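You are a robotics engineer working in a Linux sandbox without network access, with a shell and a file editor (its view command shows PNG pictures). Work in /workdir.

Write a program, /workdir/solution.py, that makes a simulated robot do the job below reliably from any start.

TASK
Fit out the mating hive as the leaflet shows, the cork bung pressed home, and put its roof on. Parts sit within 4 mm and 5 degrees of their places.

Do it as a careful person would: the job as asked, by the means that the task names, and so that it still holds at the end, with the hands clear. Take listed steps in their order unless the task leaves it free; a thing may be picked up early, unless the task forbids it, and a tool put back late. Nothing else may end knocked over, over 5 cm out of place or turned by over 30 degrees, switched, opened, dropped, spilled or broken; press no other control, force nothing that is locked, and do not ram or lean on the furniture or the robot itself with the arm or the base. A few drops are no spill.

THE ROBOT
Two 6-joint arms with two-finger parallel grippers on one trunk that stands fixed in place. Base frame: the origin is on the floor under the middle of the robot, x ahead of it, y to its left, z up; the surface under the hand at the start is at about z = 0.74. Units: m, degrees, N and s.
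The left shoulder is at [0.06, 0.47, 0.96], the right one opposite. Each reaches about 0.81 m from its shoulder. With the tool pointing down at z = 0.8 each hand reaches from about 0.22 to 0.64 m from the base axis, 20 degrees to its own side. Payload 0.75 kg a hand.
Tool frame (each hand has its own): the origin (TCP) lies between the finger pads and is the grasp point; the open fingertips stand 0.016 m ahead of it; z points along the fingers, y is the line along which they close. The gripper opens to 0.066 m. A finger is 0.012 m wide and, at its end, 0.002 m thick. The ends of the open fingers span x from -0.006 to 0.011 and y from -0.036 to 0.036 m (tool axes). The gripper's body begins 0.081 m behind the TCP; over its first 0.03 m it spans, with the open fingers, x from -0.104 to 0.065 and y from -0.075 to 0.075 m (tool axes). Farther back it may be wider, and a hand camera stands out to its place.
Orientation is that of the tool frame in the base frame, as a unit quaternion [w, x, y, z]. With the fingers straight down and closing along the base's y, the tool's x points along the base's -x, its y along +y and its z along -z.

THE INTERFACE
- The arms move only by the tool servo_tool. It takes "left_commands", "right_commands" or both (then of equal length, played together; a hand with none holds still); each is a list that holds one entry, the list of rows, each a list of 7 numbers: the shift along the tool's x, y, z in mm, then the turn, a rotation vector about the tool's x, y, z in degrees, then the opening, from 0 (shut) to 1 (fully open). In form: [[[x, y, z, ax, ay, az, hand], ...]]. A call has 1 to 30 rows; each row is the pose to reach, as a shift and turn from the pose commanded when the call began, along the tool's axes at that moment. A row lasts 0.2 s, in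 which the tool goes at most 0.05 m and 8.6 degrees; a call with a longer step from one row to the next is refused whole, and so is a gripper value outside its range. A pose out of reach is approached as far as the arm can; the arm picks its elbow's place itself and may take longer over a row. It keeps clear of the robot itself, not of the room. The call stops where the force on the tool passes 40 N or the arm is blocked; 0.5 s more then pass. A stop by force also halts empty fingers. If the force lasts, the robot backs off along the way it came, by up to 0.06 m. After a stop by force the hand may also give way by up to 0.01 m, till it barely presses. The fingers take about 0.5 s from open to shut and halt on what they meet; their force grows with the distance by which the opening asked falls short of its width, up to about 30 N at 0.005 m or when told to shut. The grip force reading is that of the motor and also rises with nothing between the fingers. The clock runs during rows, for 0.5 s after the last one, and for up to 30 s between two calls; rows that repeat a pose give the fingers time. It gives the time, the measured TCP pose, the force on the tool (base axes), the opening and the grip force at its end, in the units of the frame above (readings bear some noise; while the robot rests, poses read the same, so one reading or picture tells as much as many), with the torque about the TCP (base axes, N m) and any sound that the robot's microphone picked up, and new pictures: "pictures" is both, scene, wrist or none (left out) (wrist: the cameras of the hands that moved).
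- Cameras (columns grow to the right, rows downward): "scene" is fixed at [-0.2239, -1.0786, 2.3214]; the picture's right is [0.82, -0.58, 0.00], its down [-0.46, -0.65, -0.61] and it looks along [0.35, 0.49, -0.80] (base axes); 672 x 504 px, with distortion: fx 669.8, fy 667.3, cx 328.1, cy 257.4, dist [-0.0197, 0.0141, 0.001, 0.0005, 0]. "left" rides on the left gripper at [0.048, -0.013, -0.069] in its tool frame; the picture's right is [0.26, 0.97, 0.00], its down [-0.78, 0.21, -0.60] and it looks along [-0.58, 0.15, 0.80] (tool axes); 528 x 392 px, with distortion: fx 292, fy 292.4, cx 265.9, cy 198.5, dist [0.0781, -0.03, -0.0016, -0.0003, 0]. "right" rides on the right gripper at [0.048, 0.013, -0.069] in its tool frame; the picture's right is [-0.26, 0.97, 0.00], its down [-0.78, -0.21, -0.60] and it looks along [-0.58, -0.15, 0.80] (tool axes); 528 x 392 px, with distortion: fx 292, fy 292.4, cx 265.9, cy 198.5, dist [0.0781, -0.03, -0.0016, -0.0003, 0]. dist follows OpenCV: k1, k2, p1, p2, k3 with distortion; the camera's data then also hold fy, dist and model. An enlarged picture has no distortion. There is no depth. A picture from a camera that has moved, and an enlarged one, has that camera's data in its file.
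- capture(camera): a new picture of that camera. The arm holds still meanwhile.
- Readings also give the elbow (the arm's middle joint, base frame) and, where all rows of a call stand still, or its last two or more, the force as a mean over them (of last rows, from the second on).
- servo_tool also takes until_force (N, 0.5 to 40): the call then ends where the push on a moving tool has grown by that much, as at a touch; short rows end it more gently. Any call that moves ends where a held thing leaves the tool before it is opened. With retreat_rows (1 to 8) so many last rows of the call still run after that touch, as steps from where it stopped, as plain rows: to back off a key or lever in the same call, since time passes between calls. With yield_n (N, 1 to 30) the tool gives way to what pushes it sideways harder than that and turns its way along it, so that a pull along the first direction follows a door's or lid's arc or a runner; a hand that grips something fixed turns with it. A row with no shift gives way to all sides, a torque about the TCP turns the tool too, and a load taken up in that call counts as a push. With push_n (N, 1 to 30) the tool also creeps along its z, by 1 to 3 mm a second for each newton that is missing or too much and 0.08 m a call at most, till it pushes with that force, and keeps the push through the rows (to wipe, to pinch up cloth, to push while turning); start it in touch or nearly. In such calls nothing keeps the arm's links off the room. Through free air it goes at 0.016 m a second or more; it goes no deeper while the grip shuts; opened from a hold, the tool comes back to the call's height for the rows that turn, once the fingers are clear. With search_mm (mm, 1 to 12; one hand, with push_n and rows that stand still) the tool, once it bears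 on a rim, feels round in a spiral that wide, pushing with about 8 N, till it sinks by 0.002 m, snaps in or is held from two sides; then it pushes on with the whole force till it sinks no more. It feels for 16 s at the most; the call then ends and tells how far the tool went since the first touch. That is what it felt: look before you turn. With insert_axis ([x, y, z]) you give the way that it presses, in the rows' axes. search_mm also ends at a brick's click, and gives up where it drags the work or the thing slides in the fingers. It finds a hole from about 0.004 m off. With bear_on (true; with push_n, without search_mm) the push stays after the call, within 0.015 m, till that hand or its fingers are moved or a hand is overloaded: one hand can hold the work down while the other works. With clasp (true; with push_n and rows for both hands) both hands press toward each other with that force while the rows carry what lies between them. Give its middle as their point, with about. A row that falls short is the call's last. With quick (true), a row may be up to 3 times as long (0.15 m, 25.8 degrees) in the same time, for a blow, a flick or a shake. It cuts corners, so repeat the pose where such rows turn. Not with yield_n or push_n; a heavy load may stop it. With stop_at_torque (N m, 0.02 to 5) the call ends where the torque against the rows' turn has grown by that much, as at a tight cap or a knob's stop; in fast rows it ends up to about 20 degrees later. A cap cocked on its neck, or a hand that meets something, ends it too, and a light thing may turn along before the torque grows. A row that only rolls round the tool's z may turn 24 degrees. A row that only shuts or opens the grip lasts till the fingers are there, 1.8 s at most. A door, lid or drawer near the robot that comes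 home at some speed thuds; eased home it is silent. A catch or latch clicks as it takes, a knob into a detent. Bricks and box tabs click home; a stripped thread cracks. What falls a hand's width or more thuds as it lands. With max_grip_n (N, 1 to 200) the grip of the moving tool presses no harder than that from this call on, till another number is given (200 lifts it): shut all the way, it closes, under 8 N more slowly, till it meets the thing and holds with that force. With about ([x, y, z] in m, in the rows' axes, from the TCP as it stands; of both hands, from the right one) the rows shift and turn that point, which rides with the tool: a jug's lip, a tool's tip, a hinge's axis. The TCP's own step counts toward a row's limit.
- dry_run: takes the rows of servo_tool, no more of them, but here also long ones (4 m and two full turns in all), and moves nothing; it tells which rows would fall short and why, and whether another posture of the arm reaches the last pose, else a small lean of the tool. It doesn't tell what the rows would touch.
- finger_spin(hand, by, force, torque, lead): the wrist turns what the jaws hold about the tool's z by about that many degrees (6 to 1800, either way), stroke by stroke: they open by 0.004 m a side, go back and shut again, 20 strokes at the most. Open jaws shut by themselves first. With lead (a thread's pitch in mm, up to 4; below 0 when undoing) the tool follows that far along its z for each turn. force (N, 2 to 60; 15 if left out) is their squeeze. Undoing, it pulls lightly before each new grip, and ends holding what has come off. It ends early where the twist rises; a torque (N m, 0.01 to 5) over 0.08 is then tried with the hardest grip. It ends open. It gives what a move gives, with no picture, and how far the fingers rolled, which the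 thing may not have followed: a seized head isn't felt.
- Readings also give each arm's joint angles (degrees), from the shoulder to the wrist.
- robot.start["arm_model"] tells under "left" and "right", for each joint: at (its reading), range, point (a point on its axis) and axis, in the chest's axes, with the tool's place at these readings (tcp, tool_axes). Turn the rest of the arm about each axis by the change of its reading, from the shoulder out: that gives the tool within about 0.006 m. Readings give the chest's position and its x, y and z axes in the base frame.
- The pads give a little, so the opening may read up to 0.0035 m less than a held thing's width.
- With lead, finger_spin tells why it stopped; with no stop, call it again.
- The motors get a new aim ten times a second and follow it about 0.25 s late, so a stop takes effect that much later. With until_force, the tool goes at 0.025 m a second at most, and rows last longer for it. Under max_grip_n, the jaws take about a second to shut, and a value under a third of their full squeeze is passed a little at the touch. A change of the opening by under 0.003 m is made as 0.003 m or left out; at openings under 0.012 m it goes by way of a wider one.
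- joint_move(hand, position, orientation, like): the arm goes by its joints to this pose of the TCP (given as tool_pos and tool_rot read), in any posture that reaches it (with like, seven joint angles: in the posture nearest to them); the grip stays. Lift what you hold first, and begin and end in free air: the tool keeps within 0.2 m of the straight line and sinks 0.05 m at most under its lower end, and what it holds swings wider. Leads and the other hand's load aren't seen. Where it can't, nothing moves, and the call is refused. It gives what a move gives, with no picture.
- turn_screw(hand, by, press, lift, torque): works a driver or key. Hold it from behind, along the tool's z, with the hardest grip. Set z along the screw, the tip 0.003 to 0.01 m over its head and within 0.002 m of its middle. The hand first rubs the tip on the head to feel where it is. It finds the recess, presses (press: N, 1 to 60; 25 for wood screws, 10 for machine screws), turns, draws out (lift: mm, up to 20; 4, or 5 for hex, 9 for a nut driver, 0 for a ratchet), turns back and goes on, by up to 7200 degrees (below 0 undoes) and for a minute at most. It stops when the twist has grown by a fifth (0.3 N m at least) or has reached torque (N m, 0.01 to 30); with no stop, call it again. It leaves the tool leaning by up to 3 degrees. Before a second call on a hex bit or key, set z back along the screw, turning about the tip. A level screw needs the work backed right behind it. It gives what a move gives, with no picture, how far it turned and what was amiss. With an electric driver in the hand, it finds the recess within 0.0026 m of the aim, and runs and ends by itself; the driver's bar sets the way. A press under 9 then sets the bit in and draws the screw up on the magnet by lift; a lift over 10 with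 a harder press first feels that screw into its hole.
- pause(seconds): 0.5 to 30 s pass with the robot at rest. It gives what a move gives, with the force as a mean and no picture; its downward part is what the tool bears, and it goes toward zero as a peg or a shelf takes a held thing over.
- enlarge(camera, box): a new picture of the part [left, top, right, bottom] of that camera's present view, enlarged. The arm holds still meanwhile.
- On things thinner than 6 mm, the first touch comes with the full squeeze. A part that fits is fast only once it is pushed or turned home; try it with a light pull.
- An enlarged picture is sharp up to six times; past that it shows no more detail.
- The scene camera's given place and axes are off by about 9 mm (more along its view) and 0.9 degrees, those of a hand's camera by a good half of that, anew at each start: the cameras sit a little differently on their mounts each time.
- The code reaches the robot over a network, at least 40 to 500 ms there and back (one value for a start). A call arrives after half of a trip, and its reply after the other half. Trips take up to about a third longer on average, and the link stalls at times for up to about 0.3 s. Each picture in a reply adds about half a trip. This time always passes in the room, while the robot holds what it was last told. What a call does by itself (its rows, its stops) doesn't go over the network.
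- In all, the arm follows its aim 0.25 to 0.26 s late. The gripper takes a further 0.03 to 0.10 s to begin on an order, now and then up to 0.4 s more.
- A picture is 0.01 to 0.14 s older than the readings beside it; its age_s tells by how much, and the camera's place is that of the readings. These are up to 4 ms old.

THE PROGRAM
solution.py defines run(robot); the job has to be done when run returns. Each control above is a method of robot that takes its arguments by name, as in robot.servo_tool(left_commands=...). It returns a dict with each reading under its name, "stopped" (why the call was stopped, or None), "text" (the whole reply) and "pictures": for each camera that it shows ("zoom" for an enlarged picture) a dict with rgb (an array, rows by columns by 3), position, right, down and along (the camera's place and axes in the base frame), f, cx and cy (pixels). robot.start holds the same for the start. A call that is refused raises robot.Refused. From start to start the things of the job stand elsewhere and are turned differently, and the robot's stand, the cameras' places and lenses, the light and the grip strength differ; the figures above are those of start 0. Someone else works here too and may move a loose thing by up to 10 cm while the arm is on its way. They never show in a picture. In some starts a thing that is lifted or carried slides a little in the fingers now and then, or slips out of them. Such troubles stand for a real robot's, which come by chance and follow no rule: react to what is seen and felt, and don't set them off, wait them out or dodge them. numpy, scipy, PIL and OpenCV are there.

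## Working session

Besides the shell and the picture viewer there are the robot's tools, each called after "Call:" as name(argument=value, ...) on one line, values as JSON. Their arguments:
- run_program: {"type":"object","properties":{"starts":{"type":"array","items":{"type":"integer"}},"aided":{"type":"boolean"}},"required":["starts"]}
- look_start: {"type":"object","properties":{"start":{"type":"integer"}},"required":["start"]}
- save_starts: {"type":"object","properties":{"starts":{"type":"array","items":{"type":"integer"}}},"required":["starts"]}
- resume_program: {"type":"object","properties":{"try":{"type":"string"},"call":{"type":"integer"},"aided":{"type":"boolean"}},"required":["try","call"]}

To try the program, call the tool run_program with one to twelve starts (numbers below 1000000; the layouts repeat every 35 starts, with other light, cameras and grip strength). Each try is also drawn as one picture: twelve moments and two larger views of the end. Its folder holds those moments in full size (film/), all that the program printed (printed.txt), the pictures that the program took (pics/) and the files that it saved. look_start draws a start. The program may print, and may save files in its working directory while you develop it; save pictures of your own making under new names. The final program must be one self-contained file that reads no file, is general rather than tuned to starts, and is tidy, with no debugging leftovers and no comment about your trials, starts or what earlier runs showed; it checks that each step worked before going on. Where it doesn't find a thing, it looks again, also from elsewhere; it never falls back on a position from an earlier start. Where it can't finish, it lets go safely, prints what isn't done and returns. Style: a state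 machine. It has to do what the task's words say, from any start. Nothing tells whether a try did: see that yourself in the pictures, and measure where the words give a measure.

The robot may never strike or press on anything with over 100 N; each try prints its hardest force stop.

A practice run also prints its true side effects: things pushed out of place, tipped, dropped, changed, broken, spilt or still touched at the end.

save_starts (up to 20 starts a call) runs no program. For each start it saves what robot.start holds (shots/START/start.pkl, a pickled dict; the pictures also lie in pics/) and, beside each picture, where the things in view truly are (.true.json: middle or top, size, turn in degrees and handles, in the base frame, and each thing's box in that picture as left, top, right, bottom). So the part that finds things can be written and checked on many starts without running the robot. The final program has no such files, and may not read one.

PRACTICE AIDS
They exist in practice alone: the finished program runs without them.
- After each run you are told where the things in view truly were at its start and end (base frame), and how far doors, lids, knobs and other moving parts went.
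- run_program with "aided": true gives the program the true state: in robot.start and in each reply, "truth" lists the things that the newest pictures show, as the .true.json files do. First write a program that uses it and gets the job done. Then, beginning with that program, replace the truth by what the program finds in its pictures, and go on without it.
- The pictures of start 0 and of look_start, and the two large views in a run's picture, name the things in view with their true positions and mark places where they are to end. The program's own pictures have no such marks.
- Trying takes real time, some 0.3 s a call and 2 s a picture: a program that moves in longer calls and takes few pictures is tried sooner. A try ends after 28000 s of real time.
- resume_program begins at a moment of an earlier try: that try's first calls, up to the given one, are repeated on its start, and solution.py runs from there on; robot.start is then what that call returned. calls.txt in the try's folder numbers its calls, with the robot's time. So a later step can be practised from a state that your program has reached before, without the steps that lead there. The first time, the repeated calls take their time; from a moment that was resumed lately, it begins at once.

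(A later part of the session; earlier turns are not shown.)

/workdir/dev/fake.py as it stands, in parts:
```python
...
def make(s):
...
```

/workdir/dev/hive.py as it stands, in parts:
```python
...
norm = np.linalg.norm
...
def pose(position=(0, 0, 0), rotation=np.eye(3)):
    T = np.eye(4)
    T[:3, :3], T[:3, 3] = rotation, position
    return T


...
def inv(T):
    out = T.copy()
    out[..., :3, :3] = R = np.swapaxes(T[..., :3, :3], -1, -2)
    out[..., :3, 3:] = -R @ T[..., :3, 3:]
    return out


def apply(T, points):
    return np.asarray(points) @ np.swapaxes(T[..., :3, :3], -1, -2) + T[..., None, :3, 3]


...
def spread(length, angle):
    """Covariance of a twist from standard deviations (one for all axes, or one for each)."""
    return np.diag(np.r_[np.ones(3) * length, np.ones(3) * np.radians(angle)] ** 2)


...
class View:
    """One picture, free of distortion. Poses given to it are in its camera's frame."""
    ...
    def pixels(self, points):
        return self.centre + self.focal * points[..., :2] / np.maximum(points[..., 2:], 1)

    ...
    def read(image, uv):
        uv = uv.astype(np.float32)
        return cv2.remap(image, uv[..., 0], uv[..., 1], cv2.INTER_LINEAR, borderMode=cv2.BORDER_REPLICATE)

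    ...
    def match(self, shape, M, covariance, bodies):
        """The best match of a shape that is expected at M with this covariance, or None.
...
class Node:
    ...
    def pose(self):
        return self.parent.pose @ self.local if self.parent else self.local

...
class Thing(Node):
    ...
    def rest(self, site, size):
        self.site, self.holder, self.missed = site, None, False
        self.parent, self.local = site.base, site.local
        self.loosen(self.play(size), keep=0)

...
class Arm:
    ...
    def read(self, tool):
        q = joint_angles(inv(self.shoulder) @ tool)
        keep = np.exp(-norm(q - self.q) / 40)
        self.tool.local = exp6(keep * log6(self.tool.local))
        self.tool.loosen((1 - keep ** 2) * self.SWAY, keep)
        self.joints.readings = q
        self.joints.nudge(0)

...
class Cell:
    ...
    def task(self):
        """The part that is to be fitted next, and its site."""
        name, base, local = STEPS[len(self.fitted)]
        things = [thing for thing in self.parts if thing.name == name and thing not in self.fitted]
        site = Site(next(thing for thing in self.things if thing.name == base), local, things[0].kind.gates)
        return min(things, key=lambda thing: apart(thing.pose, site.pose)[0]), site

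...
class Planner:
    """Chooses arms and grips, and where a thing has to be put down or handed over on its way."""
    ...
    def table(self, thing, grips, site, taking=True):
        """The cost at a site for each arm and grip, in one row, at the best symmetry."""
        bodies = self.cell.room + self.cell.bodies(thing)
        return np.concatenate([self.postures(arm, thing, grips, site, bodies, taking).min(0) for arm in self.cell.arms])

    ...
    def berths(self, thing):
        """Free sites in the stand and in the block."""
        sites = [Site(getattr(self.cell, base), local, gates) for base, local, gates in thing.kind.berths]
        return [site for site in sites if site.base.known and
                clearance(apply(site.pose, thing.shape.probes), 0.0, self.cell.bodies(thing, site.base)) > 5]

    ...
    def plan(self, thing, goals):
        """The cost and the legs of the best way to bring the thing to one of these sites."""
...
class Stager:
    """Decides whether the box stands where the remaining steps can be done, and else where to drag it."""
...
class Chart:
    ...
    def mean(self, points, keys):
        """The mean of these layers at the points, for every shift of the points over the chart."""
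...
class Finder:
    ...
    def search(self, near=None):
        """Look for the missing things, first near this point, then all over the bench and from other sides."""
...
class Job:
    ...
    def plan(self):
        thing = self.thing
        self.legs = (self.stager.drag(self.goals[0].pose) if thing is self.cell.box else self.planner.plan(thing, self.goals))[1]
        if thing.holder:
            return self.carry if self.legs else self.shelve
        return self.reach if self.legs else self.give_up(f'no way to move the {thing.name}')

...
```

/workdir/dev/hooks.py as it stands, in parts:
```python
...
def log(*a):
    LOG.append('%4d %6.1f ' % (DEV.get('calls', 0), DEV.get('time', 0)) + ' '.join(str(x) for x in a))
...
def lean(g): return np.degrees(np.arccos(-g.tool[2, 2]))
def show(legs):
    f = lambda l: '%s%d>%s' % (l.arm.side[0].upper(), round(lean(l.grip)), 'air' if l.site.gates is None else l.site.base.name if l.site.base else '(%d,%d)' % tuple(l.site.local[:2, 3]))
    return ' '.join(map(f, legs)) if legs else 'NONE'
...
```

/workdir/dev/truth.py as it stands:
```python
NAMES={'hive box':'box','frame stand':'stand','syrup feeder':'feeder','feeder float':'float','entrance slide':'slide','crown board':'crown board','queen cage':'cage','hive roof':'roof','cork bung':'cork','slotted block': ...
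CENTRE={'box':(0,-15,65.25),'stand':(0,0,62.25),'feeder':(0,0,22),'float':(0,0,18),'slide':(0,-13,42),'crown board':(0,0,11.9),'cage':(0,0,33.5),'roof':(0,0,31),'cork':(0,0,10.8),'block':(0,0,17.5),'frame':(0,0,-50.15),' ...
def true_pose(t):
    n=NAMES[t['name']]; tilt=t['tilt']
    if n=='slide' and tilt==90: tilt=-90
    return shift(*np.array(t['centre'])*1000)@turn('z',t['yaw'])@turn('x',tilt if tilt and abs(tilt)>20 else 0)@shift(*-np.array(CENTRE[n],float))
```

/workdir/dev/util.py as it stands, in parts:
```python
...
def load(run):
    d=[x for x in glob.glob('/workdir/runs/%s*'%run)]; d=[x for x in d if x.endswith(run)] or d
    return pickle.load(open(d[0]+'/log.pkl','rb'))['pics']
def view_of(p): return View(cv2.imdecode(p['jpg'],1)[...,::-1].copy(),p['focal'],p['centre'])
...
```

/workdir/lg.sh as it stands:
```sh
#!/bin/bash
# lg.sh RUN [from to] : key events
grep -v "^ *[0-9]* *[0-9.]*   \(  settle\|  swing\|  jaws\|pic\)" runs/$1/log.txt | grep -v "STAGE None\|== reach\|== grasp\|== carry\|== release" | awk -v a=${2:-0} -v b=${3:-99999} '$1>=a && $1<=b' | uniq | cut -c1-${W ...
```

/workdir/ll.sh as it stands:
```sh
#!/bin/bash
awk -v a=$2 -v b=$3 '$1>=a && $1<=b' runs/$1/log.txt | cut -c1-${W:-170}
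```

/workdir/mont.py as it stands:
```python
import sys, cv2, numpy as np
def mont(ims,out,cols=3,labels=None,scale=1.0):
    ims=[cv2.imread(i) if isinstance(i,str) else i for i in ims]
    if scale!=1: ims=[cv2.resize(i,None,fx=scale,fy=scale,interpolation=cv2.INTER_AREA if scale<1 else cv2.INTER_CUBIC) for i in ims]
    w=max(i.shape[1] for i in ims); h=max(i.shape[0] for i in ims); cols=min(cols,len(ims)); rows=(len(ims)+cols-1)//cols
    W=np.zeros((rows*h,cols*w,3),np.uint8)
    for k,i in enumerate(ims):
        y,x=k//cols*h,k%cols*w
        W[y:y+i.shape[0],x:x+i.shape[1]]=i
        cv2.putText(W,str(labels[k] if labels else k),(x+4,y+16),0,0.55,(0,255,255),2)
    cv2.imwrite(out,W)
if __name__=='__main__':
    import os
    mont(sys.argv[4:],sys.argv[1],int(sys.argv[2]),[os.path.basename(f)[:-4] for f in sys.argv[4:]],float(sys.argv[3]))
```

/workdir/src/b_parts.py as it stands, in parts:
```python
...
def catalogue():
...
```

```bash
cd /workdir && sed -n 88,97p src/b_parts.py; W=150 ./lg.sh 015_start78 330 400 | tail; W=150 ./lg.sh 015_start73 600 630 | head -12; cd dev; cat > study8.py <<'EOF'
from plot import *
s,k=int(sys.argv[1]),int(sys.argv[2])
cell=make(s); P=Planner(cell); S=Stager(cell,P)
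for i in range(k): t,site=cell.task(); t.rest(site,1); cell.fitted.append(t)
t,site=cell.task(); print(t.name,t.pose[:3,3],cell.box.pose[:3,3])
G=t.kind.grips
def sh(label,c):
    c=c.reshape(2,-1); print(label,[('LR'[a],int(i),round(lean(G[i])),round(float(c[a,i]),1)) for a in(0,1) for i in np.flatnonzero(np.isfinite(c[a]))])
sh('take',P.table(t,G,t.whereabouts)); sh('leave',P.table(t,G,site,False))
for b in P.berths(t): sh('berth',P.table(t,G,b))
t0=time.time(); c,legs=P.plan(t,[site]); print(c,show(legs),time.time()-t0)
EOF
python3 study8.py 8 7; python3 study8.py 3 10
```

```text
        'feeder': Kind(feeder_shape(), HALF_TURN,
                       grips((0, 0, 35), 0, 3.8, leans) + grips((0, 0, 33), 90, 54, leans, 0.5), gates=(47.5,)),
        'float': Kind(Shape([(lathe((21, 0), (22, 1), (22, 7), (21, 8)), 'wood'), (lathe((7, 8), (7, 34), (5, 36)), 'wood')]),
                      ROUND, grips((0, 0, 26), 0, 14, one_way), gates=(40,)),
        'excluder': Kind(Shape([(cuboid(-7.9, 7.9, -64.3, 64.3, -11.2, 0), 'red'), (cuboid(-1.5, 1.5, -56, 56, -109, -11.2), 'steel')]),
                         HALF_TURN, bar, (), (110, 93.5, 18.5), slots),
        'frame': Kind(frame_shape(), HALF_TURN, bar, (), (107.5, 18.5), slots),
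        'slide': Kind(Shape([(prism(plate, 1, -2.6, 0), 'yellow'), (cuboid(-7.7, 7.7, -25, -2.6, 67, 83), 'yellow')], gap=2),
                      grips=grips((0, -15, 75), 90, 15.6, (-65, -55, -45, -35, -24, -12, -4), upright=-20)
                      + grips((0, -3, 66), 90, 49.8, (25, 35, 45, 55), 0.5, 35)
 371  707.9   gate 107.5 True height 24.6 at [ 0.3  1.1 24.3  0.2  0.   0.1] (3.6s)
 377  715.5   lower 11.5 height 11.6 at [-0.4  0.9 11.4  0.2  0.2 -0. ] 
 380  719.3   lower -1.5 height 0.6 at [ 1.   0.5  0.2  0.3  0.1 -0.2] 
 380  719.3   gate 18.5 True height 0.6 at [ 1.   0.5  0.2  0.3  0.1 -0.2] (4.3s)
 386  724.8 RELEASED frame off [ 0.6 -0.2  0.1  0.2 -0.  -0.1] TRUE [ 0.7 -0.4  1. ] tilt 0 yaw -0 
 386  724.8 PLAN slide 8.1 R90>air L35>box (7.6s)
 386  724.8 PLAN slide 8.1 R90>air L35>box (5.9s)
 389  749.8 PLAN slide inf NONE (9.3s)
 389  749.8 == give_up slide no way to move the slide 
 389  749.8 == finish slide 
 603 1128.8   in hand [ 0.6 -0.   0.7 -0.3 -0.3  0.1] 
 606 1145.4 == insert cork 
 617 1159.9   lower -1.0 height 1.6 at [ 0.4  0.5  1.5 -0.  -0.3  0.1] 
 618 1163.6 TEXT heard: snap
 618 1163.6   push 12 at [ 0.7  0.7 -1.4  0.1 -0.6  0.2] force [3.3, 5.5, 14.0] 
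 619 1163.6   gate 6.0 True height -0.7 at [ 0.5  0.6 -0.8  0.1 -0.4  0.2] (2.6s)
 625 1171.7 RELEASED cork off [ 0.1  0.4  0.4 -0.2 -0.1  0.1] TRUE [-0.5 -0.4  0.9] tilt 0 yaw -46 (2.3s)
 625 1171.7 PLAN cage 5.7 R70>crown board 
 626 1185.0 == recover cage Stuck('no free way for the right arm')
 627 1189.7 PLAN cage 5.7 R70>crown board 
 627 1189.7 == recover cage Stuck('no free way for the right arm')
 627 1189.7 PLAN cage 5.7 R70>crown board 
slide [ 286.36 -548.57  740.  ] [493.   -57.26 739.75]
take [('R', 0, 65, 0.0), ('R', 2, 55, 0.0), ('R', 4, 45, 0.0)]
leave [('L', 2, 55, 0.0), ('L', 3, 55, 0.0), ('L', 4, 45, 0.0), ('L', 5, 45, 0.0), ('L', 6, 35, 0.0), ('L', 7, 35, 0.0), ('L', 8, 24, 0.0), ('L', 9, 24, 0.0), ('R', 2, 55, 0.0), ('R', 3, 55, 0.0), ('R', 4, 45, 0.0), ('R', 5, 45, 0.0), ('R', 6, 35, 0.0), ('R', 7, 35, 0.0), ('R', 8, 24, 0.0), ('R', 9, 24, 0.0), ('R', 10, 12, 1.3), ('R', 11, 12, 0.2)]
berth [('R', 12, 4, 2.2), ('R', 14, 25, 0.0), ('R', 16, 35, 0.0), ('R', 18, 45, 0.0)]
berth [('R', 5, 45, 0.0), ('R', 7, 35, 0.0), ('R', 9, 24, 0.0), ('R', 11, 12, 0.0), ('R', 13, 4, 0.0)]
0.6944444444444445 R45>box 0.03992795944213867
cage [ 638.  -102.   739.5] [494.99 -15.48 739.75]
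take [('R', 8, 45, 1.2), ('R', 9, 45, 1.5), ('R', 10, 55, 0.9), ('R', 11, 55, 0.9), ('R', 13, 70, 1.8)]
leave [('L', 2, 12, 2.0), ('L', 3, 12, 2.0), ('L', 4, 24, 1.3), ('L', 5, 24, 1.3), ('L', 6, 35, 1.8), ('L', 7, 35, 1.8), ('L', 8, 45, 2.0), ('L', 9, 45, 2.0), ('L', 10, 55, 2.1), ('L', 11, 55, 2.1), ('L', 12, 70, 1.8), ('L', 13, 70, 1.8), ('R', 6, 35, 1.8), ('R', 7, 35, 1.8), ('R', 8, 45, 2.0), ('R', 9, 45, 2.0), ('R', 10, 55, 2.1), ('R', 11, 55, 2.1), ('R', 12, 70, 1.9), ('R', 13, 70, 1.9)]
berth [('R', 0, 0, 0.0), ('R', 1, 0, 0.0), ('R', 2, 12, 0.0), ('R', 3, 12, 0.0), ('R', 4, 24, 0.0), ('R', 5, 24, 0.0), ('R', 6, 35, 0.0), ('R', 7, 35, 0.0), ('R', 8, 45, 0.0), ('R', 9, 45, 0.0), ('R', 10, 55, 0.0), ('R', 11, 55, 0.0), ('R', 13, 70, 0.0)]
5.43682625720047 R45>crown board 0.2773444652557373
```

```bash
cd /workdir && grep -n "slide" runs/015_start78/log.txt | grep -v PLAN | cut -c1-190 | head; python3 - <<'EOF'
import pickle
L=pickle.load(open('/workdir/runs/015_start78/log.pkl','rb'))
s=set()
for c,t in L['history']:
    for x in t:
        if x['name']=='entrance slide':
            k=str({a:x[a] for a in ('centre','yaw','tilt')})
            if k not in s: s.add(k); print(c,k)
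LAY=pickle.load(open('/workdir/dev/layouts.pkl','rb')); print([x for x in LAY[8] if 'slide' in x['name']])
EOF
```

```text
5:   6    7.3   pic 3 right try slide 0.75 0.66 [ 322.6 -576.2  742.8]
6:   6    7.3 FOUND slide [ 354.3 -606.6  743.4] vs truth [  3.3  -1.4 -10.1] tilt 90/73
506: 386  724.8 == reach slide 
508: 389  749.8   pic 135 right slide True 0.36/5 0.58/6 len 369 moved [ 1.7 -5.3  4.   5.5  1.   4.1] vs truth [  0.2   0.4 -21.1] tilt 90/79
510: 389  749.8 == give_up slide no way to move the slide 
511: 389  749.8 == finish slide 
0 {'centre': [0.319, -0.575, 0.753], 'yaw': -129.0, 'tilt': 90}
[{'name': 'entrance slide', 'centre': [0.319, -0.575, 0.753], 'size': [0.05, 0.026, 0.084], 'yaw': -129.0, 'tilt': 90, 'foot_top_z': [0.74, 0.765]}]
```

```bash
cd /workdir && cat pics.py | head -30; python3 pics.py 015_start78 2,3,135 3 1.0; cp pics/a.png pics/b.png; python3 pics.py 015_start78 2,3,135 3 1.0 raw; python3 -c "
import cv2,numpy as np
cv2.imwrite('/workdir/pics/a.png',np.vstack([cv2.imread('/workdir/pics/b.png'),cv2.imread('/workdir/pics/a.png')]))"
```

```text
"""pics.py RUN first last|list [cols scale] : overlays of logged looks -> pics/a.png"""
import sys,pickle,glob,cv2,numpy as np
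from mont import mont
d=glob.glob('/workdir/runs/%s*'%sys.argv[1]); d=[x for x in d if x.endswith(sys.argv[1])] or d
P=pickle.load(open(d[0]+'/log.pkl','rb'))['pics']
ks=[k for a in sys.argv[2].split(',') for k in (range(int(a.split('-')[0]),int(a.split('-')[1])+1) if '-' in a else [int(a)]) if k<len(P)]
cols=int(sys.argv[3]) if len(sys.argv)>3 else 4; sc=float(sys.argv[4]) if len(sys.argv)>4 else .9
ims=[]
for k in ks:
    im=cv2.imdecode(P[k]['jpg'],1); f=sc*528/im.shape[1]; im=cv2.resize(im,None,fx=f,fy=f,interpolation=cv2.INTER_AREA if f<1 else cv2.INTER_CUBIC)
    for n,(uv,r) in enumerate(P[k]['dots'] if len(sys.argv)<6 else []):
        for u,v in (uv.astype(float)+.5)*f-.5: cv2.circle(im,(int(u*16),int(v*16)),10,[(0,255,0),(255,255,0),(255,0,255)][n%3] if r else (0,0,255),-1,cv2.LINE_AA,4)
    ims.append(im)
mont(ims,'/workdir/pics/a.png',cols,['%d %s'%(k,' '.join(P[k]['label']).replace("'",'')[:48]) for k in ks])
```

View /workdir/pics/a.png

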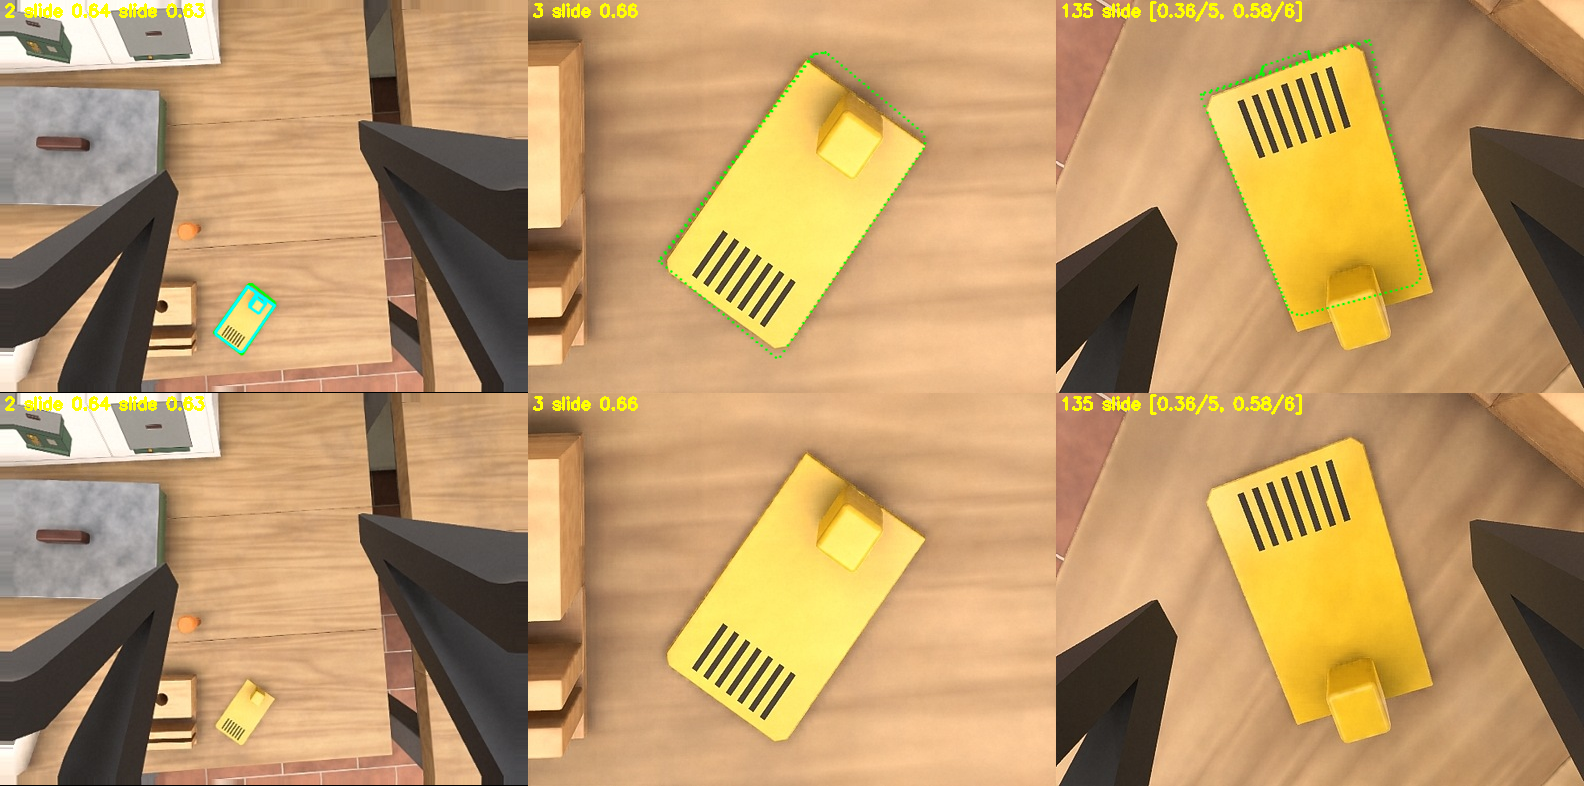

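```bash
cd /workdir/dev && cat > t_vent.py <<'EOF'
from util import *
K=catalogue(); sh=K['slide'].shape
ims=[]
def rect(view,M,y):
    x,z=np.meshgrid(np.arange(-30,30,.15),np.arange(90,-6,-.15)); P=np.dstack([x,np.full(x.shape,y),z])
    im=View.read(view.rgb,view.pixels(apply(M,P)))[...,::-1].astype(np.uint8).copy()
    for v in range(0,90,10): cv2.line(im,(0,int((90-v)/.15)),(25,int((90-v)/.15)),(255,0,0),1)
    for u in range(-20,21,10): cv2.line(im,(int((u+30)/.15),615),(int((u+30)/.15),640),(255,0,0),1)
    return im
P=load('015_start78'); p=P[135]; v=view_of(p); f=p['fits'][0]
t=dict(name='entrance slide',centre=[0.319,-0.575,0.753],yaw=-129.0,tilt=90)
M=inv(f['C'])@true_pose(t); m=v.match(sh,M,spread(4,3),[]); m=v.match(sh,m.pose,spread(2,2),[]); print(m.score); ims.append(rect(v,m.pose,-2.6))
for run in('015_start70','015_start75','015_start77'):
    P=load(run); best=[]
    for k,p in enumerate(P):
        for f in p['fits']:
            if f['name']=='slide' and f['result']:
                e=inv(f['after'])[:3,3]-(0,0,42); best.append((e[1]/norm(e),k,f))
    best.sort(key=lambda b:b[0])
    for b in ((best[0],best[-1]) if run=='015_start70' else (best[-1],)): print(run,b[0],b[1]); ims.append(rect(view_of(P[b[1]]),b[2]['after'],-2.6 if b[0]<0 else 0))
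cv2.imwrite('/workdir/pics/a.png',np.hstack(ims))
g=ims[0].astype(float).sum(2); row=g[int((90-15)/.15)]; d=np.flatnonzero(np.diff(row<(row.min()+np.median(row))/2))*.15-30; print(d)
col=g[:,200]; print(90-np.flatnonzero(np.diff(col<(row.min()+np.median(row))/2))*.15)
EOF
python3 t_vent.py
```

```text
0.7496023503804535
015_start70 -0.6047871218921907 200
015_start70 0.44107005238339 163
015_start75 0.4456992286466642 139
015_start77 0.4661762434531391 118
[-15.   -13.05 -10.35  -8.4   -5.7   -3.75  -1.05   1.05   3.75   5.7    8.4   10.35  13.05  15.  ]
[22.05  4.05 -2.1 ]
```

View /workdir/pics/a.png

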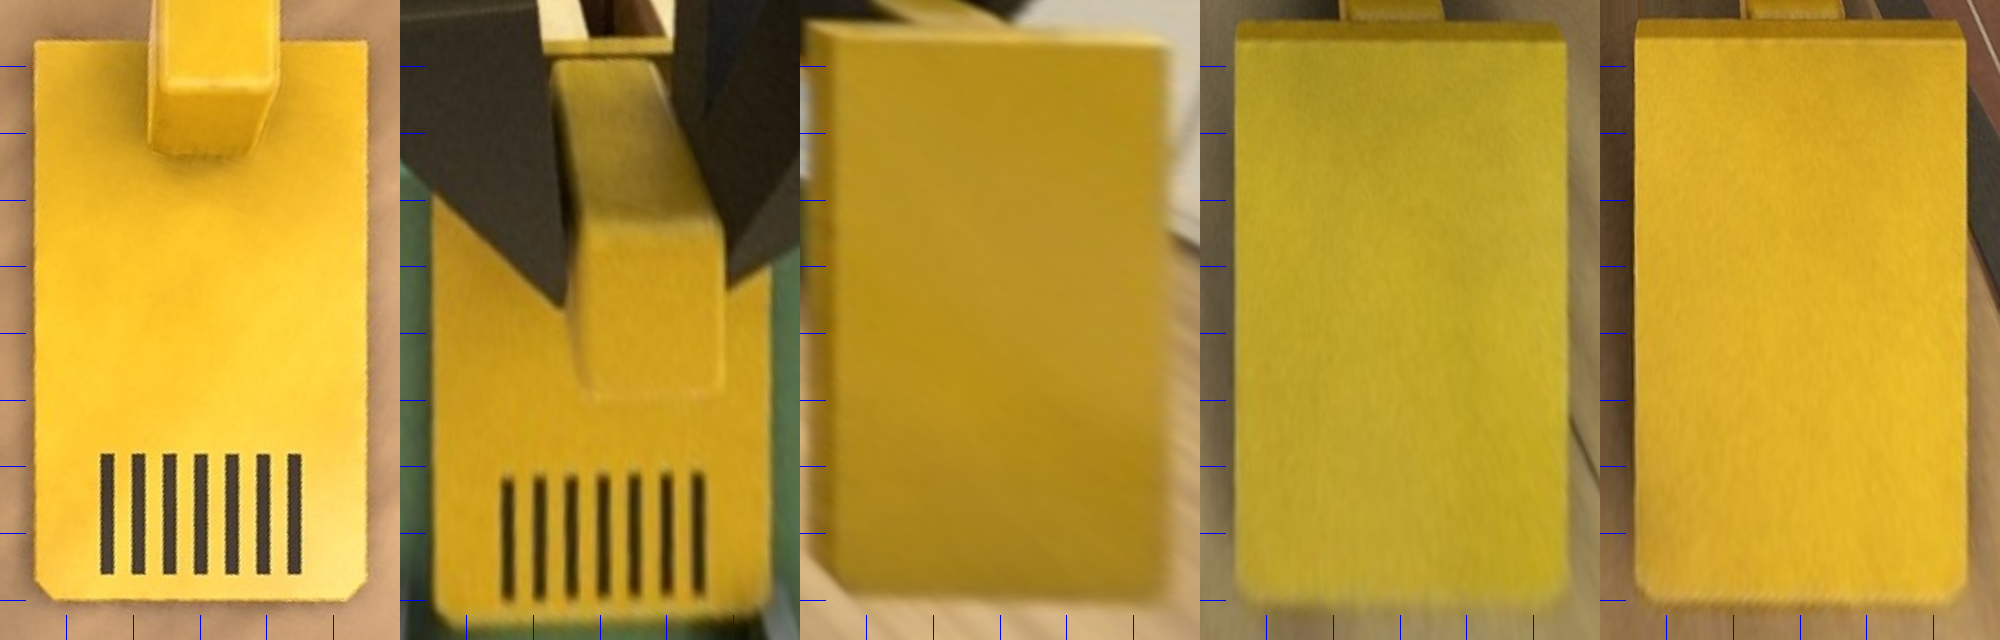

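```bash
cd /workdir && W=190 ./ll.sh 015_start70 470 530 | grep -v "settle\|swing\|jaws" | cut -c1-175 | head -60
```

```text
 475  971.2   pic 162 right slide True 0.79/3 0.66/0 len 266 moved [ 0.6  3.1  0.4  1.5 -0.3 -0.2] vs truth [ 2.1 -0.7  0.6] tilt 4/3
 475  971.2   in hand [-1.  -0.1  0.3  0.3 -1.5  0.1] 
 475  971.2 == carry slide 
 478  989.5 == insert slide 
 480  991.0   pic 163 left box True 0.78/3 0.78/1 len 1528 moved [-0.   0.5  0.2  0.  -0.1  0.2] vs truth [3.4 0.5 0.3] tilt 0/0
 480  991.0   pic 163 left slide True 0.73/7 0.72/2 len 434 moved [ 1.8  0.7  0.7  0.7 -0.6 -1. ] vs truth [0.8 0.1 0.6] tilt 1/1
 481  991.0   pic 164 right box True 0.71/2 0.72/1 len 2341 moved [-0.3  0.9  0.5  0.1 -0.   0.1] vs truth [3.4 0.5 0.3] tilt 0/0
 481  991.0   pic 164 right slide True 0.72/3 0.73/0 len 270 moved [-0.3  0.   0.   0.   0.   0.1] vs truth [ 3.1  0.6 -0. ] tilt 1/1
 485  998.3   lower 110.0 height 109.9 at [  1.1  -3.7 109.9  -0.1   0.   -0. ] 
 486  998.3   pic 165 left box True 0.78/2 0.78/0 len 1512 moved [-0.3 -0.1 -0.1  0.  -0.   0. ] vs truth [3.3 0.5 0.3] tilt 0/0
 486  998.3   pic 165 left slide True 0.71/1 0.71/0 len 431 moved [ 0.4 -0.7 -0.3 -0.2 -0.2 -0.1] vs truth [ 1.7 -0.5  0.3] tilt 1/0
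 487  998.3   pic 166 right box True 0.71/1 0.71/0 len 2273 moved [ 0.2  0.1  0.2 -0.  -0.   0. ] vs truth [3.3 0.6 0.3] tilt 0/0
 487  998.3   pic 166 right slide True 0.72/3 0.74/0 len 274 moved [-0.2  0.   0.   0.   0.1  0.1] vs truth [ 2.8  0.1 -0. ] tilt 1/0
 489 1004.3   lower 62.5 height 62.8 at [ 0.3 -4.5 62.7 -0.3  0.1 -0.1] 
 489 1004.3   gate 117.0 True height 62.8 at [ 0.3 -4.5 62.7 -0.3  0.1 -0.1] (3.5s)
 491 1005.5   pic 167 left box True 0.79/1 0.79/0 len 979 moved [-0.2  0.1 -0.   0.   0.   0. ] vs truth [3.3 0.6 0.3] tilt 0/0
 491 1005.5   pic 167 left slide True 0.66/1 0.66/1 len 228 moved [ 0.2  0.3  0.  -0.   0.1 -0.1] vs truth [ 1.1 -0.3  0.7] tilt 1/0
 492 1005.5   pic 168 right box True 0.69/2 0.68/0 len 1712 moved [ 0.1  0.4 -0.1 -0.   0.   0. ] vs truth [3.2 0.6 0.3] tilt 0/0
 492 1005.5   pic 168 right slide True 0.73/8 0.73/0 len 274 moved [-0.2  0.1  0.   0.   0.1  0. ] vs truth [2.9 0.4 0.5] tilt 1/0
 498 1014.0   pic 169 left box True 0.78/1 0.78/0 len 963 moved [ 0.  -0.1  0.1 -0.  -0.   0. ] vs truth [3.3 0.6 0.3] tilt 0/0
 498 1014.0   pic 169 left slide True 0.64/0 0.66/0 len 228 moved [ 0.1  0.   0.1 -0.   0.1 -0. ] vs truth [0.8 0.8 1. ] tilt 1/0
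 499 1014.0   pic 170 right box True 0.69/1 0.69/0 len 1689 moved [-0.   0.3  0.1  0.   0.  -0. ] vs truth [3.2 0.6 0.3] tilt 0/0
 499 1014.0   pic 170 right slide True 0.74/10 0.74/0 len 272 moved [-0.1  0.   0.   0.   0.   0. ] vs truth [2.4 1.3 0.9] tilt 1/0
 501 1019.1   lower 49.5 height 55.1 at [ 1.5  1.  54.9  0.3 -0.5  0.1] 
 502 1019.1   pic 171 left box True 0.78/0 0.78/0 len 1011 moved [ 0.1  0.1  0.1  0.  -0.   0. ] vs truth [3.2 0.6 0.3] tilt 0/0
 502 1019.1   pic 171 left slide True 0.66/1 0.66/0 len 208 moved [-0.1 -0.8  0.2 -0.6  0.2  0. ] vs truth [ 1.4 -0.1  0.6] tilt 0/1
 503 1019.1   pic 172 right box True 0.67/0 0.67/0 len 1874 moved [ 0.2  0.   0.  -0.  -0.   0. ] vs truth [3.2 0.6 0.3] tilt 0/0
 503 1019.1   pic 172 right slide True 0.71/7 0.71/0 len 272 moved [-0.2  0.  -0.1  0.1  0.1  0.1] vs truth [3.  0.3 1.1] tilt 0/0
 503 1019.1   gate 56.5 False height 54.7 at [ 1.7  0.5 54.6 -0.2 -0.1  0.2] (6.3s)
 506 1024.0   pic 173 left box True 0.77/0 0.77/0 len 1020 moved [-0.   0.1  0.   0.  -0.   0. ] vs truth [3.2 0.6 0.3] tilt 0/0
 506 1024.0   pic 173 left slide True 0.67/1 0.66/0 len 237 moved [ 0.1  0.3  0.1  0.1  0.1 -0. ] vs truth [ 1.  -0.1  1. ] tilt 1/0
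 507 1024.0   pic 174 right box True 0.68/1 0.68/0 len 1799 moved [-0.2  0.3  0.1  0.   0.   0. ] vs truth [3.2 0.6 0.3] tilt 0/0
 507 1024.0   pic 174 right slide True 0.72/8 0.75/0 len 272 moved [-0.1 -0.  -0.  -0.   0.   0. ] vs truth [2.3 0.6 0.6] tilt 1/1
 511 1030.1   pic 175 left box True 0.78/0 0.78/0 len 971 moved [-0.  0.  0.  0. -0.  0.] vs truth [3.2 0.6 0.3] tilt 0/0
 511 1030.1   pic 175 left slide True 0.68/0 0.67/0 len 220 moved [ 0.  0. -0. -0.  0. -0.] vs truth [ 1.2 -0.2  0.5] tilt 0/0
 512 1030.1   pic 176 right box True 0.68/1 0.68/0 len 1690 moved [ 0.2  0.1  0.1 -0.  -0.  -0. ] vs truth [3.2 0.6 0.3] tilt 0/0
 512 1030.1   pic 176 right slide True 0.74/12 0.75/0 len 270 moved [-0. -0. -0.  0.  0.  0.] vs truth [3.  0.5 0.8] tilt 0/0
 514 1035.0   lower 49.5 height 55.7 at [ 1.5  1.  55.6  0.  -0.2  0.3] 
 515 1035.0   pic 177 left box True 0.77/0 0.78/0 len 1003 moved [-0.   0.1 -0.   0.   0.   0. ] vs truth [ 3.2 -0.4  0.3] tilt 0/0
 515 1035.0   pic 177 left slide True 0.66/1 0.65/0 len 214 moved [ 0.1 -1.4  0.3 -1.1  0.   0. ] vs truth [ 0.7 -0.1  1.5] tilt 0/1
 516 1035.0   pic 178 right box True 0.67/1 0.67/0 len 1888 moved [ 0.1  0.1 -0.  -0.   0.   0. ] vs truth [ 3.2 -0.3  0.3] tilt 0/0
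 516 1035.0   pic 178 right slide True 0.68/5 0.71/0 len 268 moved [-0.1 -0.  -0.1  0.1  0.1  0.1] vs truth [2.6 0.6 1.4] tilt 0/1
 516 1035.0   gate 56.5 False height 56.2 at [ 2.4  0.3 55.8 -0.9 -0.1  0.3] (6.2s)
 519 1039.9   pic 179 left box True 0.78/0 0.78/0 len 991 moved [-0.  0.  0.  0. -0.  0.] vs truth [ 3.2 -0.4  0.3] tilt 0/0
 519 1039.9   pic 179 left slide True 0.68/0 0.66/0 len 228 moved [ 0.  -0.1 -0.  -0.   0.  -0. ] vs truth [ 1.  -0.3  1.4] tilt 1/0
 520 1039.9   pic 180 right box True 0.67/2 0.67/0 len 1709 moved [-0.3  0.3  0.1  0.   0.   0. ] vs truth [ 3.2 -0.3  0.3] tilt 0/0
 520 1039.9   pic 180 right slide True 0.66/5 0.74/0 len 284 moved [-0.3 -0.9 -0.9  0.6  0.1  0.5] vs truth [ 2.3 -0.9  0.6] tilt 1/0
 524 1047.4   lower 49.5 height 55.3 at [ 1.3  0.1 55.3  0.3 -0.1 -0. ] 
 525 1047.4   pic 181 left box True 0.77/0 0.77/0 len 1083 moved [ 0.1  0.2  0.   0.  -0.   0. ] vs truth [ 3.2 -0.3  0.3] tilt 0/0
 525 1047.4   pic 181 left slide True 0.66/2 0.65/0 len 210 moved [ 0.1  0.2  0.3 -1.1  0.1 -0.4] vs truth [ 0.6 -0.6  1.2] tilt 0/1
 526 1047.4   pic 182 right box True 0.67/2 0.66/0 len 1917 moved [ 0.2  0.4  0.1  0.  -0.   0. ] vs truth [ 2.2 -0.3  0.3] tilt 0/0
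 526 1047.4   pic 182 right slide True 0.73/8 0.72/0 len 262 moved [-0.  -0.  -0.2  0.1  0.   0.1] vs truth [2.4 0.4 0.9] tilt 0/1
 526 1047.4   gate 56.5 False height 55.6 at [ 2.2  1.2 55.3 -0.7  0.2 -0.5] (3.8s)
 529 1052.3   pic 183 left box True 0.78/0 0.78/0 len 1004 moved [-0.   0.1  0.   0.  -0.   0. ] vs truth [ 2.2 -0.3  0.3] tilt 0/0
 529 1052.3   pic 183 left slide True 0.67/0 0.67/0 len 224 moved [-0.  -0.2 -0.  -0.1  0.  -0.1] vs truth [ 0.5 -0.2  0.8] tilt 1/0
 530 1052.3   pic 184 right box True 0.69/0 0.69/0 len 1701 moved [ 0.1 -0.  -0.1 -0.   0.  -0. ] vs truth [ 2.2 -0.3  0.3] tilt 0/0
 530 1052.3   pic 184 right slide True 0.73/5 0.76/0 len 266 moved [-0. -0. -0.  0. -0.  0.] vs truth [1.7 0.3 0.3] tilt 1/0
```

```bash
cd /workdir && python3 pics.py 015_start70 169,170,171,172 2 1.5
```

```text
(no output)
```

View /workdir/pics/a.png

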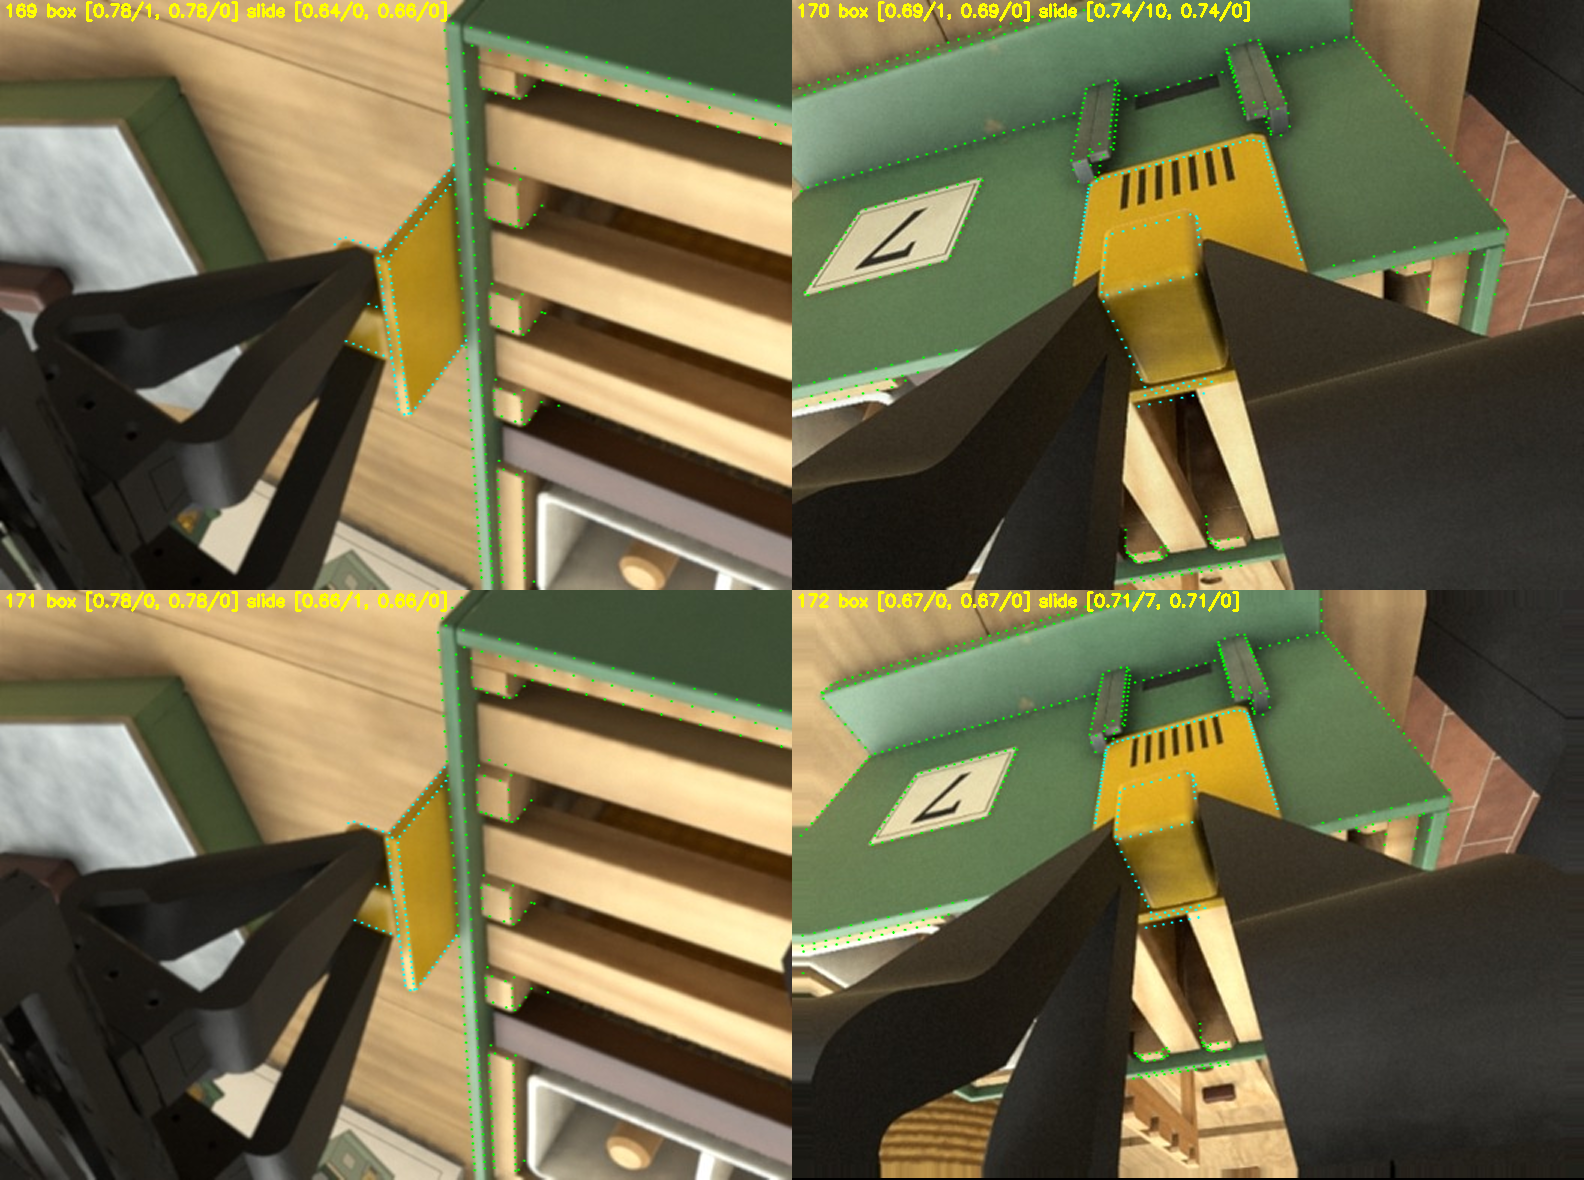

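```bash
cd /workdir && ./ll.sh 015_start70 492 600 | grep  "settle\|lower\|gate\|==\|RELE" | cut -c1-120 | awk '{$2="";print}' | uniq | head -70
```

```text
497  settle right miss 0.7
500  settle right miss 0.5
501  lower 49.5 height 55.1 at [ 1.5 1. 54.9 0.3 -0.5 0.1]
503  gate 56.5 False height 54.7 at [ 1.7 0.5 54.6 -0.2 -0.1 0.2] (6.3s)
505  settle right miss 3.1
510  settle right miss 0.7
513  settle right miss 0.6
514  lower 49.5 height 55.7 at [ 1.5 1. 55.6 0. -0.2 0.3]
516  gate 56.5 False height 56.2 at [ 2.4 0.3 55.8 -0.9 -0.1 0.3] (6.2s)
518  settle right miss 1.6
523  settle right miss 0.8
524  lower 49.5 height 55.3 at [ 1.3 0.1 55.3 0.3 -0.1 -0. ]
526  gate 56.5 False height 55.6 at [ 2.2 1.2 55.3 -0.7 0.2 -0.5] (3.8s)
528  settle right miss 1.5
531  settle right miss 0.4
534  settle right miss 0.6
535  lower 49.5 height 55.2 at [ 0.3 1.1 55. 0.3 -0.4 -0.1]
537  gate 56.5 False height 54.8 at [ 1.8 1.4 54.7 0. -0.2 -0.2] (5.5s)
538  settle right miss 0.8
541  settle right miss 0.6
542  lower 49.5 height 56.1 at [ 1.8 1.8 56. 0.3 -0.1 -0.3]
544  gate 56.5 False height 55.5 at [ 2.7 1.6 55.4 -0.3 0. -0.4] (3.6s)
546  settle right miss 1.2
554  settle right miss 1.1
555  lower 49.5 height 54.3 at [ 0.3 0.6 54.2 0.4 -0.3 -0.2]
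557  gate 56.5 False height 54.3 at [ 1.3 1.5 54.3 0.2 -0.1 -0.3] (3.3s)
558  settle right miss 1.0
564  settle right miss 0.9
565  lower 49.5 height 56.2 at [ 1.8 1.1 56.2 0.2 -0. -0.1]
567  gate 56.5 False height 55.8 at [ 2.9 1.2 55.8 -0.1 0.1 -0.1] (4.0s)
567  == recover slide Stuck('the slide does not go in')
568  == carry slide
570  == insert slide
572  settle right miss 1.0
577  settle right miss 0.6
581  settle right miss 0.7
582  lower 110.0 height 109.2 at [ 1.2 -5.2 109.2 0.1 -0. -0. ]
586  lower 62.5 height 62.9 at [ 1.3 -4.9 62.8 -0.2 -0.1 -0.1]
586  gate 117.0 True height 62.9 at [ 1.3 -4.9 62.8 -0.2 -0.1 -0.1] (5.9s)
587  settle right miss 0.8
592  settle right miss 0.8
593  lower 49.5 height 54.5 at [ 0.6 0.7 54.4 0. -0.2 -0.3]
597  lower -1.5 height 1.1 at [-0.4 0.8 0.9 -0. 0.3 -0.2]
597  gate 56.5 True height 1.1 at [-0.4 0.8 0.9 -0. 0.3 -0.2] (4.2s)
597  == release slide
```

```bash
cd /workdir && grep -h "gate" runs/015*/log.txt | awk '{print $4,$5}' | sort | uniq -c; grep -h " lower" runs/015*/log.txt | python3 -c "
import sys,re,numpy as np
D={}
for l in sys.stdin:
    m=re.search(r'lower (\S+) height (\S+) at \[(.*?)\]',l); D.setdefault(m[1],[]).append([float(m[2])]+list(map(float,m[3].split())))
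np.set_printoptions(precision=2,suppress=True)
for k,v in sorted(D.items(),key=lambda kv:float(kv[0])):
    v=np.array(v); print(k,len(v),'h',np.median(v[:,0]).round(1),'rms',np.sqrt((v[:,[1,2,4,5,6]]**2).mean(0)),'max',np.abs(v[:,1:3]).max(0))
"
```

```text
      2 107.5 False
     27 107.5 True
     10 110.0 True
     10 117.0 True
      1 12.5 True
     33 16.0 True
      1 18.5 False
     36 18.5 True
      9 30.5 True
      2 36.0 False
     33 36.0 True
     20 40.0 True
     10 47.5 False
     22 47.5 True
      6 50.0 True
      7 56.5 False
      9 56.5 True
     11 6.0 False
     15 6.0 True
      9 93.5 True
-1.5 152 h 0.8 rms [0.89 0.93 0.29 0.23 0.17] max [3.4 3.1]
-1.0 26 h 3.1 rms [1.22 1.1  0.33 0.28 0.18] max [4.3 2.5]
5.5 1 h 4.6 rms [0.3 0.6 0.1 0.1 0.1] max [0.3 0.6]
9.0 33 h 9.7 rms [0.61 0.68 0.18 0.16 0.21] max [1.2 1.4]
11.5 37 h 11.6 rms [0.65 0.61 0.17 0.19 0.15] max [1.7 1.7]
18.5 1 h 17.0 rms [0.9 0.1 0.  0.1 0.1] max [0.9 0.1]
22.0 35 h 23.1 rms [1.18 1.18 0.27 0.25 0.15] max [3.2 3. ]
23.5 9 h 23.4 rms [0.41 0.67 0.13 0.15 0.11] max [0.8 1.2]
24.5 36 h 25.0 rms [0.83 0.74 0.21 0.18 0.18] max [1.7 1.7]
29.0 35 h 29.5 rms [0.58 0.54 0.16 0.14 0.16] max [1.3 1.3]
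33.0 20 h 32.6 rms [0.66 0.76 0.17 0.22 0.12] max [1.4 2. ]
40.5 32 h 40.4 rms [0.83 0.9  0.27 0.18 0.19] max [1.8 2.9]
43.0 6 h 42.8 rms [0.85 0.77 0.23 0.22 0.13] max [1.5 1.8]
49.5 16 h 52.0 rms [1.13 0.78 0.2  0.21 0.2 ] max [1.8 1.8]
62.5 10 h 62.7 rms [1.01 4.92 0.17 0.19 0.17] max [2. 6.]
86.5 9 h 87.3 rms [1.01 0.82 0.16 0.27 0.2 ] max [1.7 1.7]
99.5 9 h 100.7 rms [0.7  0.67 0.19 0.17 0.14] max [1.7 1.5]
100.5 29 h 100.3 rms [0.8  0.68 0.15 0.17 0.19] max [2.  1.4]
103.0 10 h 103.4 rms [0.74 0.61 0.14 0.21 0.21] max [1.8 1.1]
110.0 10 h 110.2 rms [0.72 4.79 0.14 0.13 0.14] max [1.2 5.6]
```

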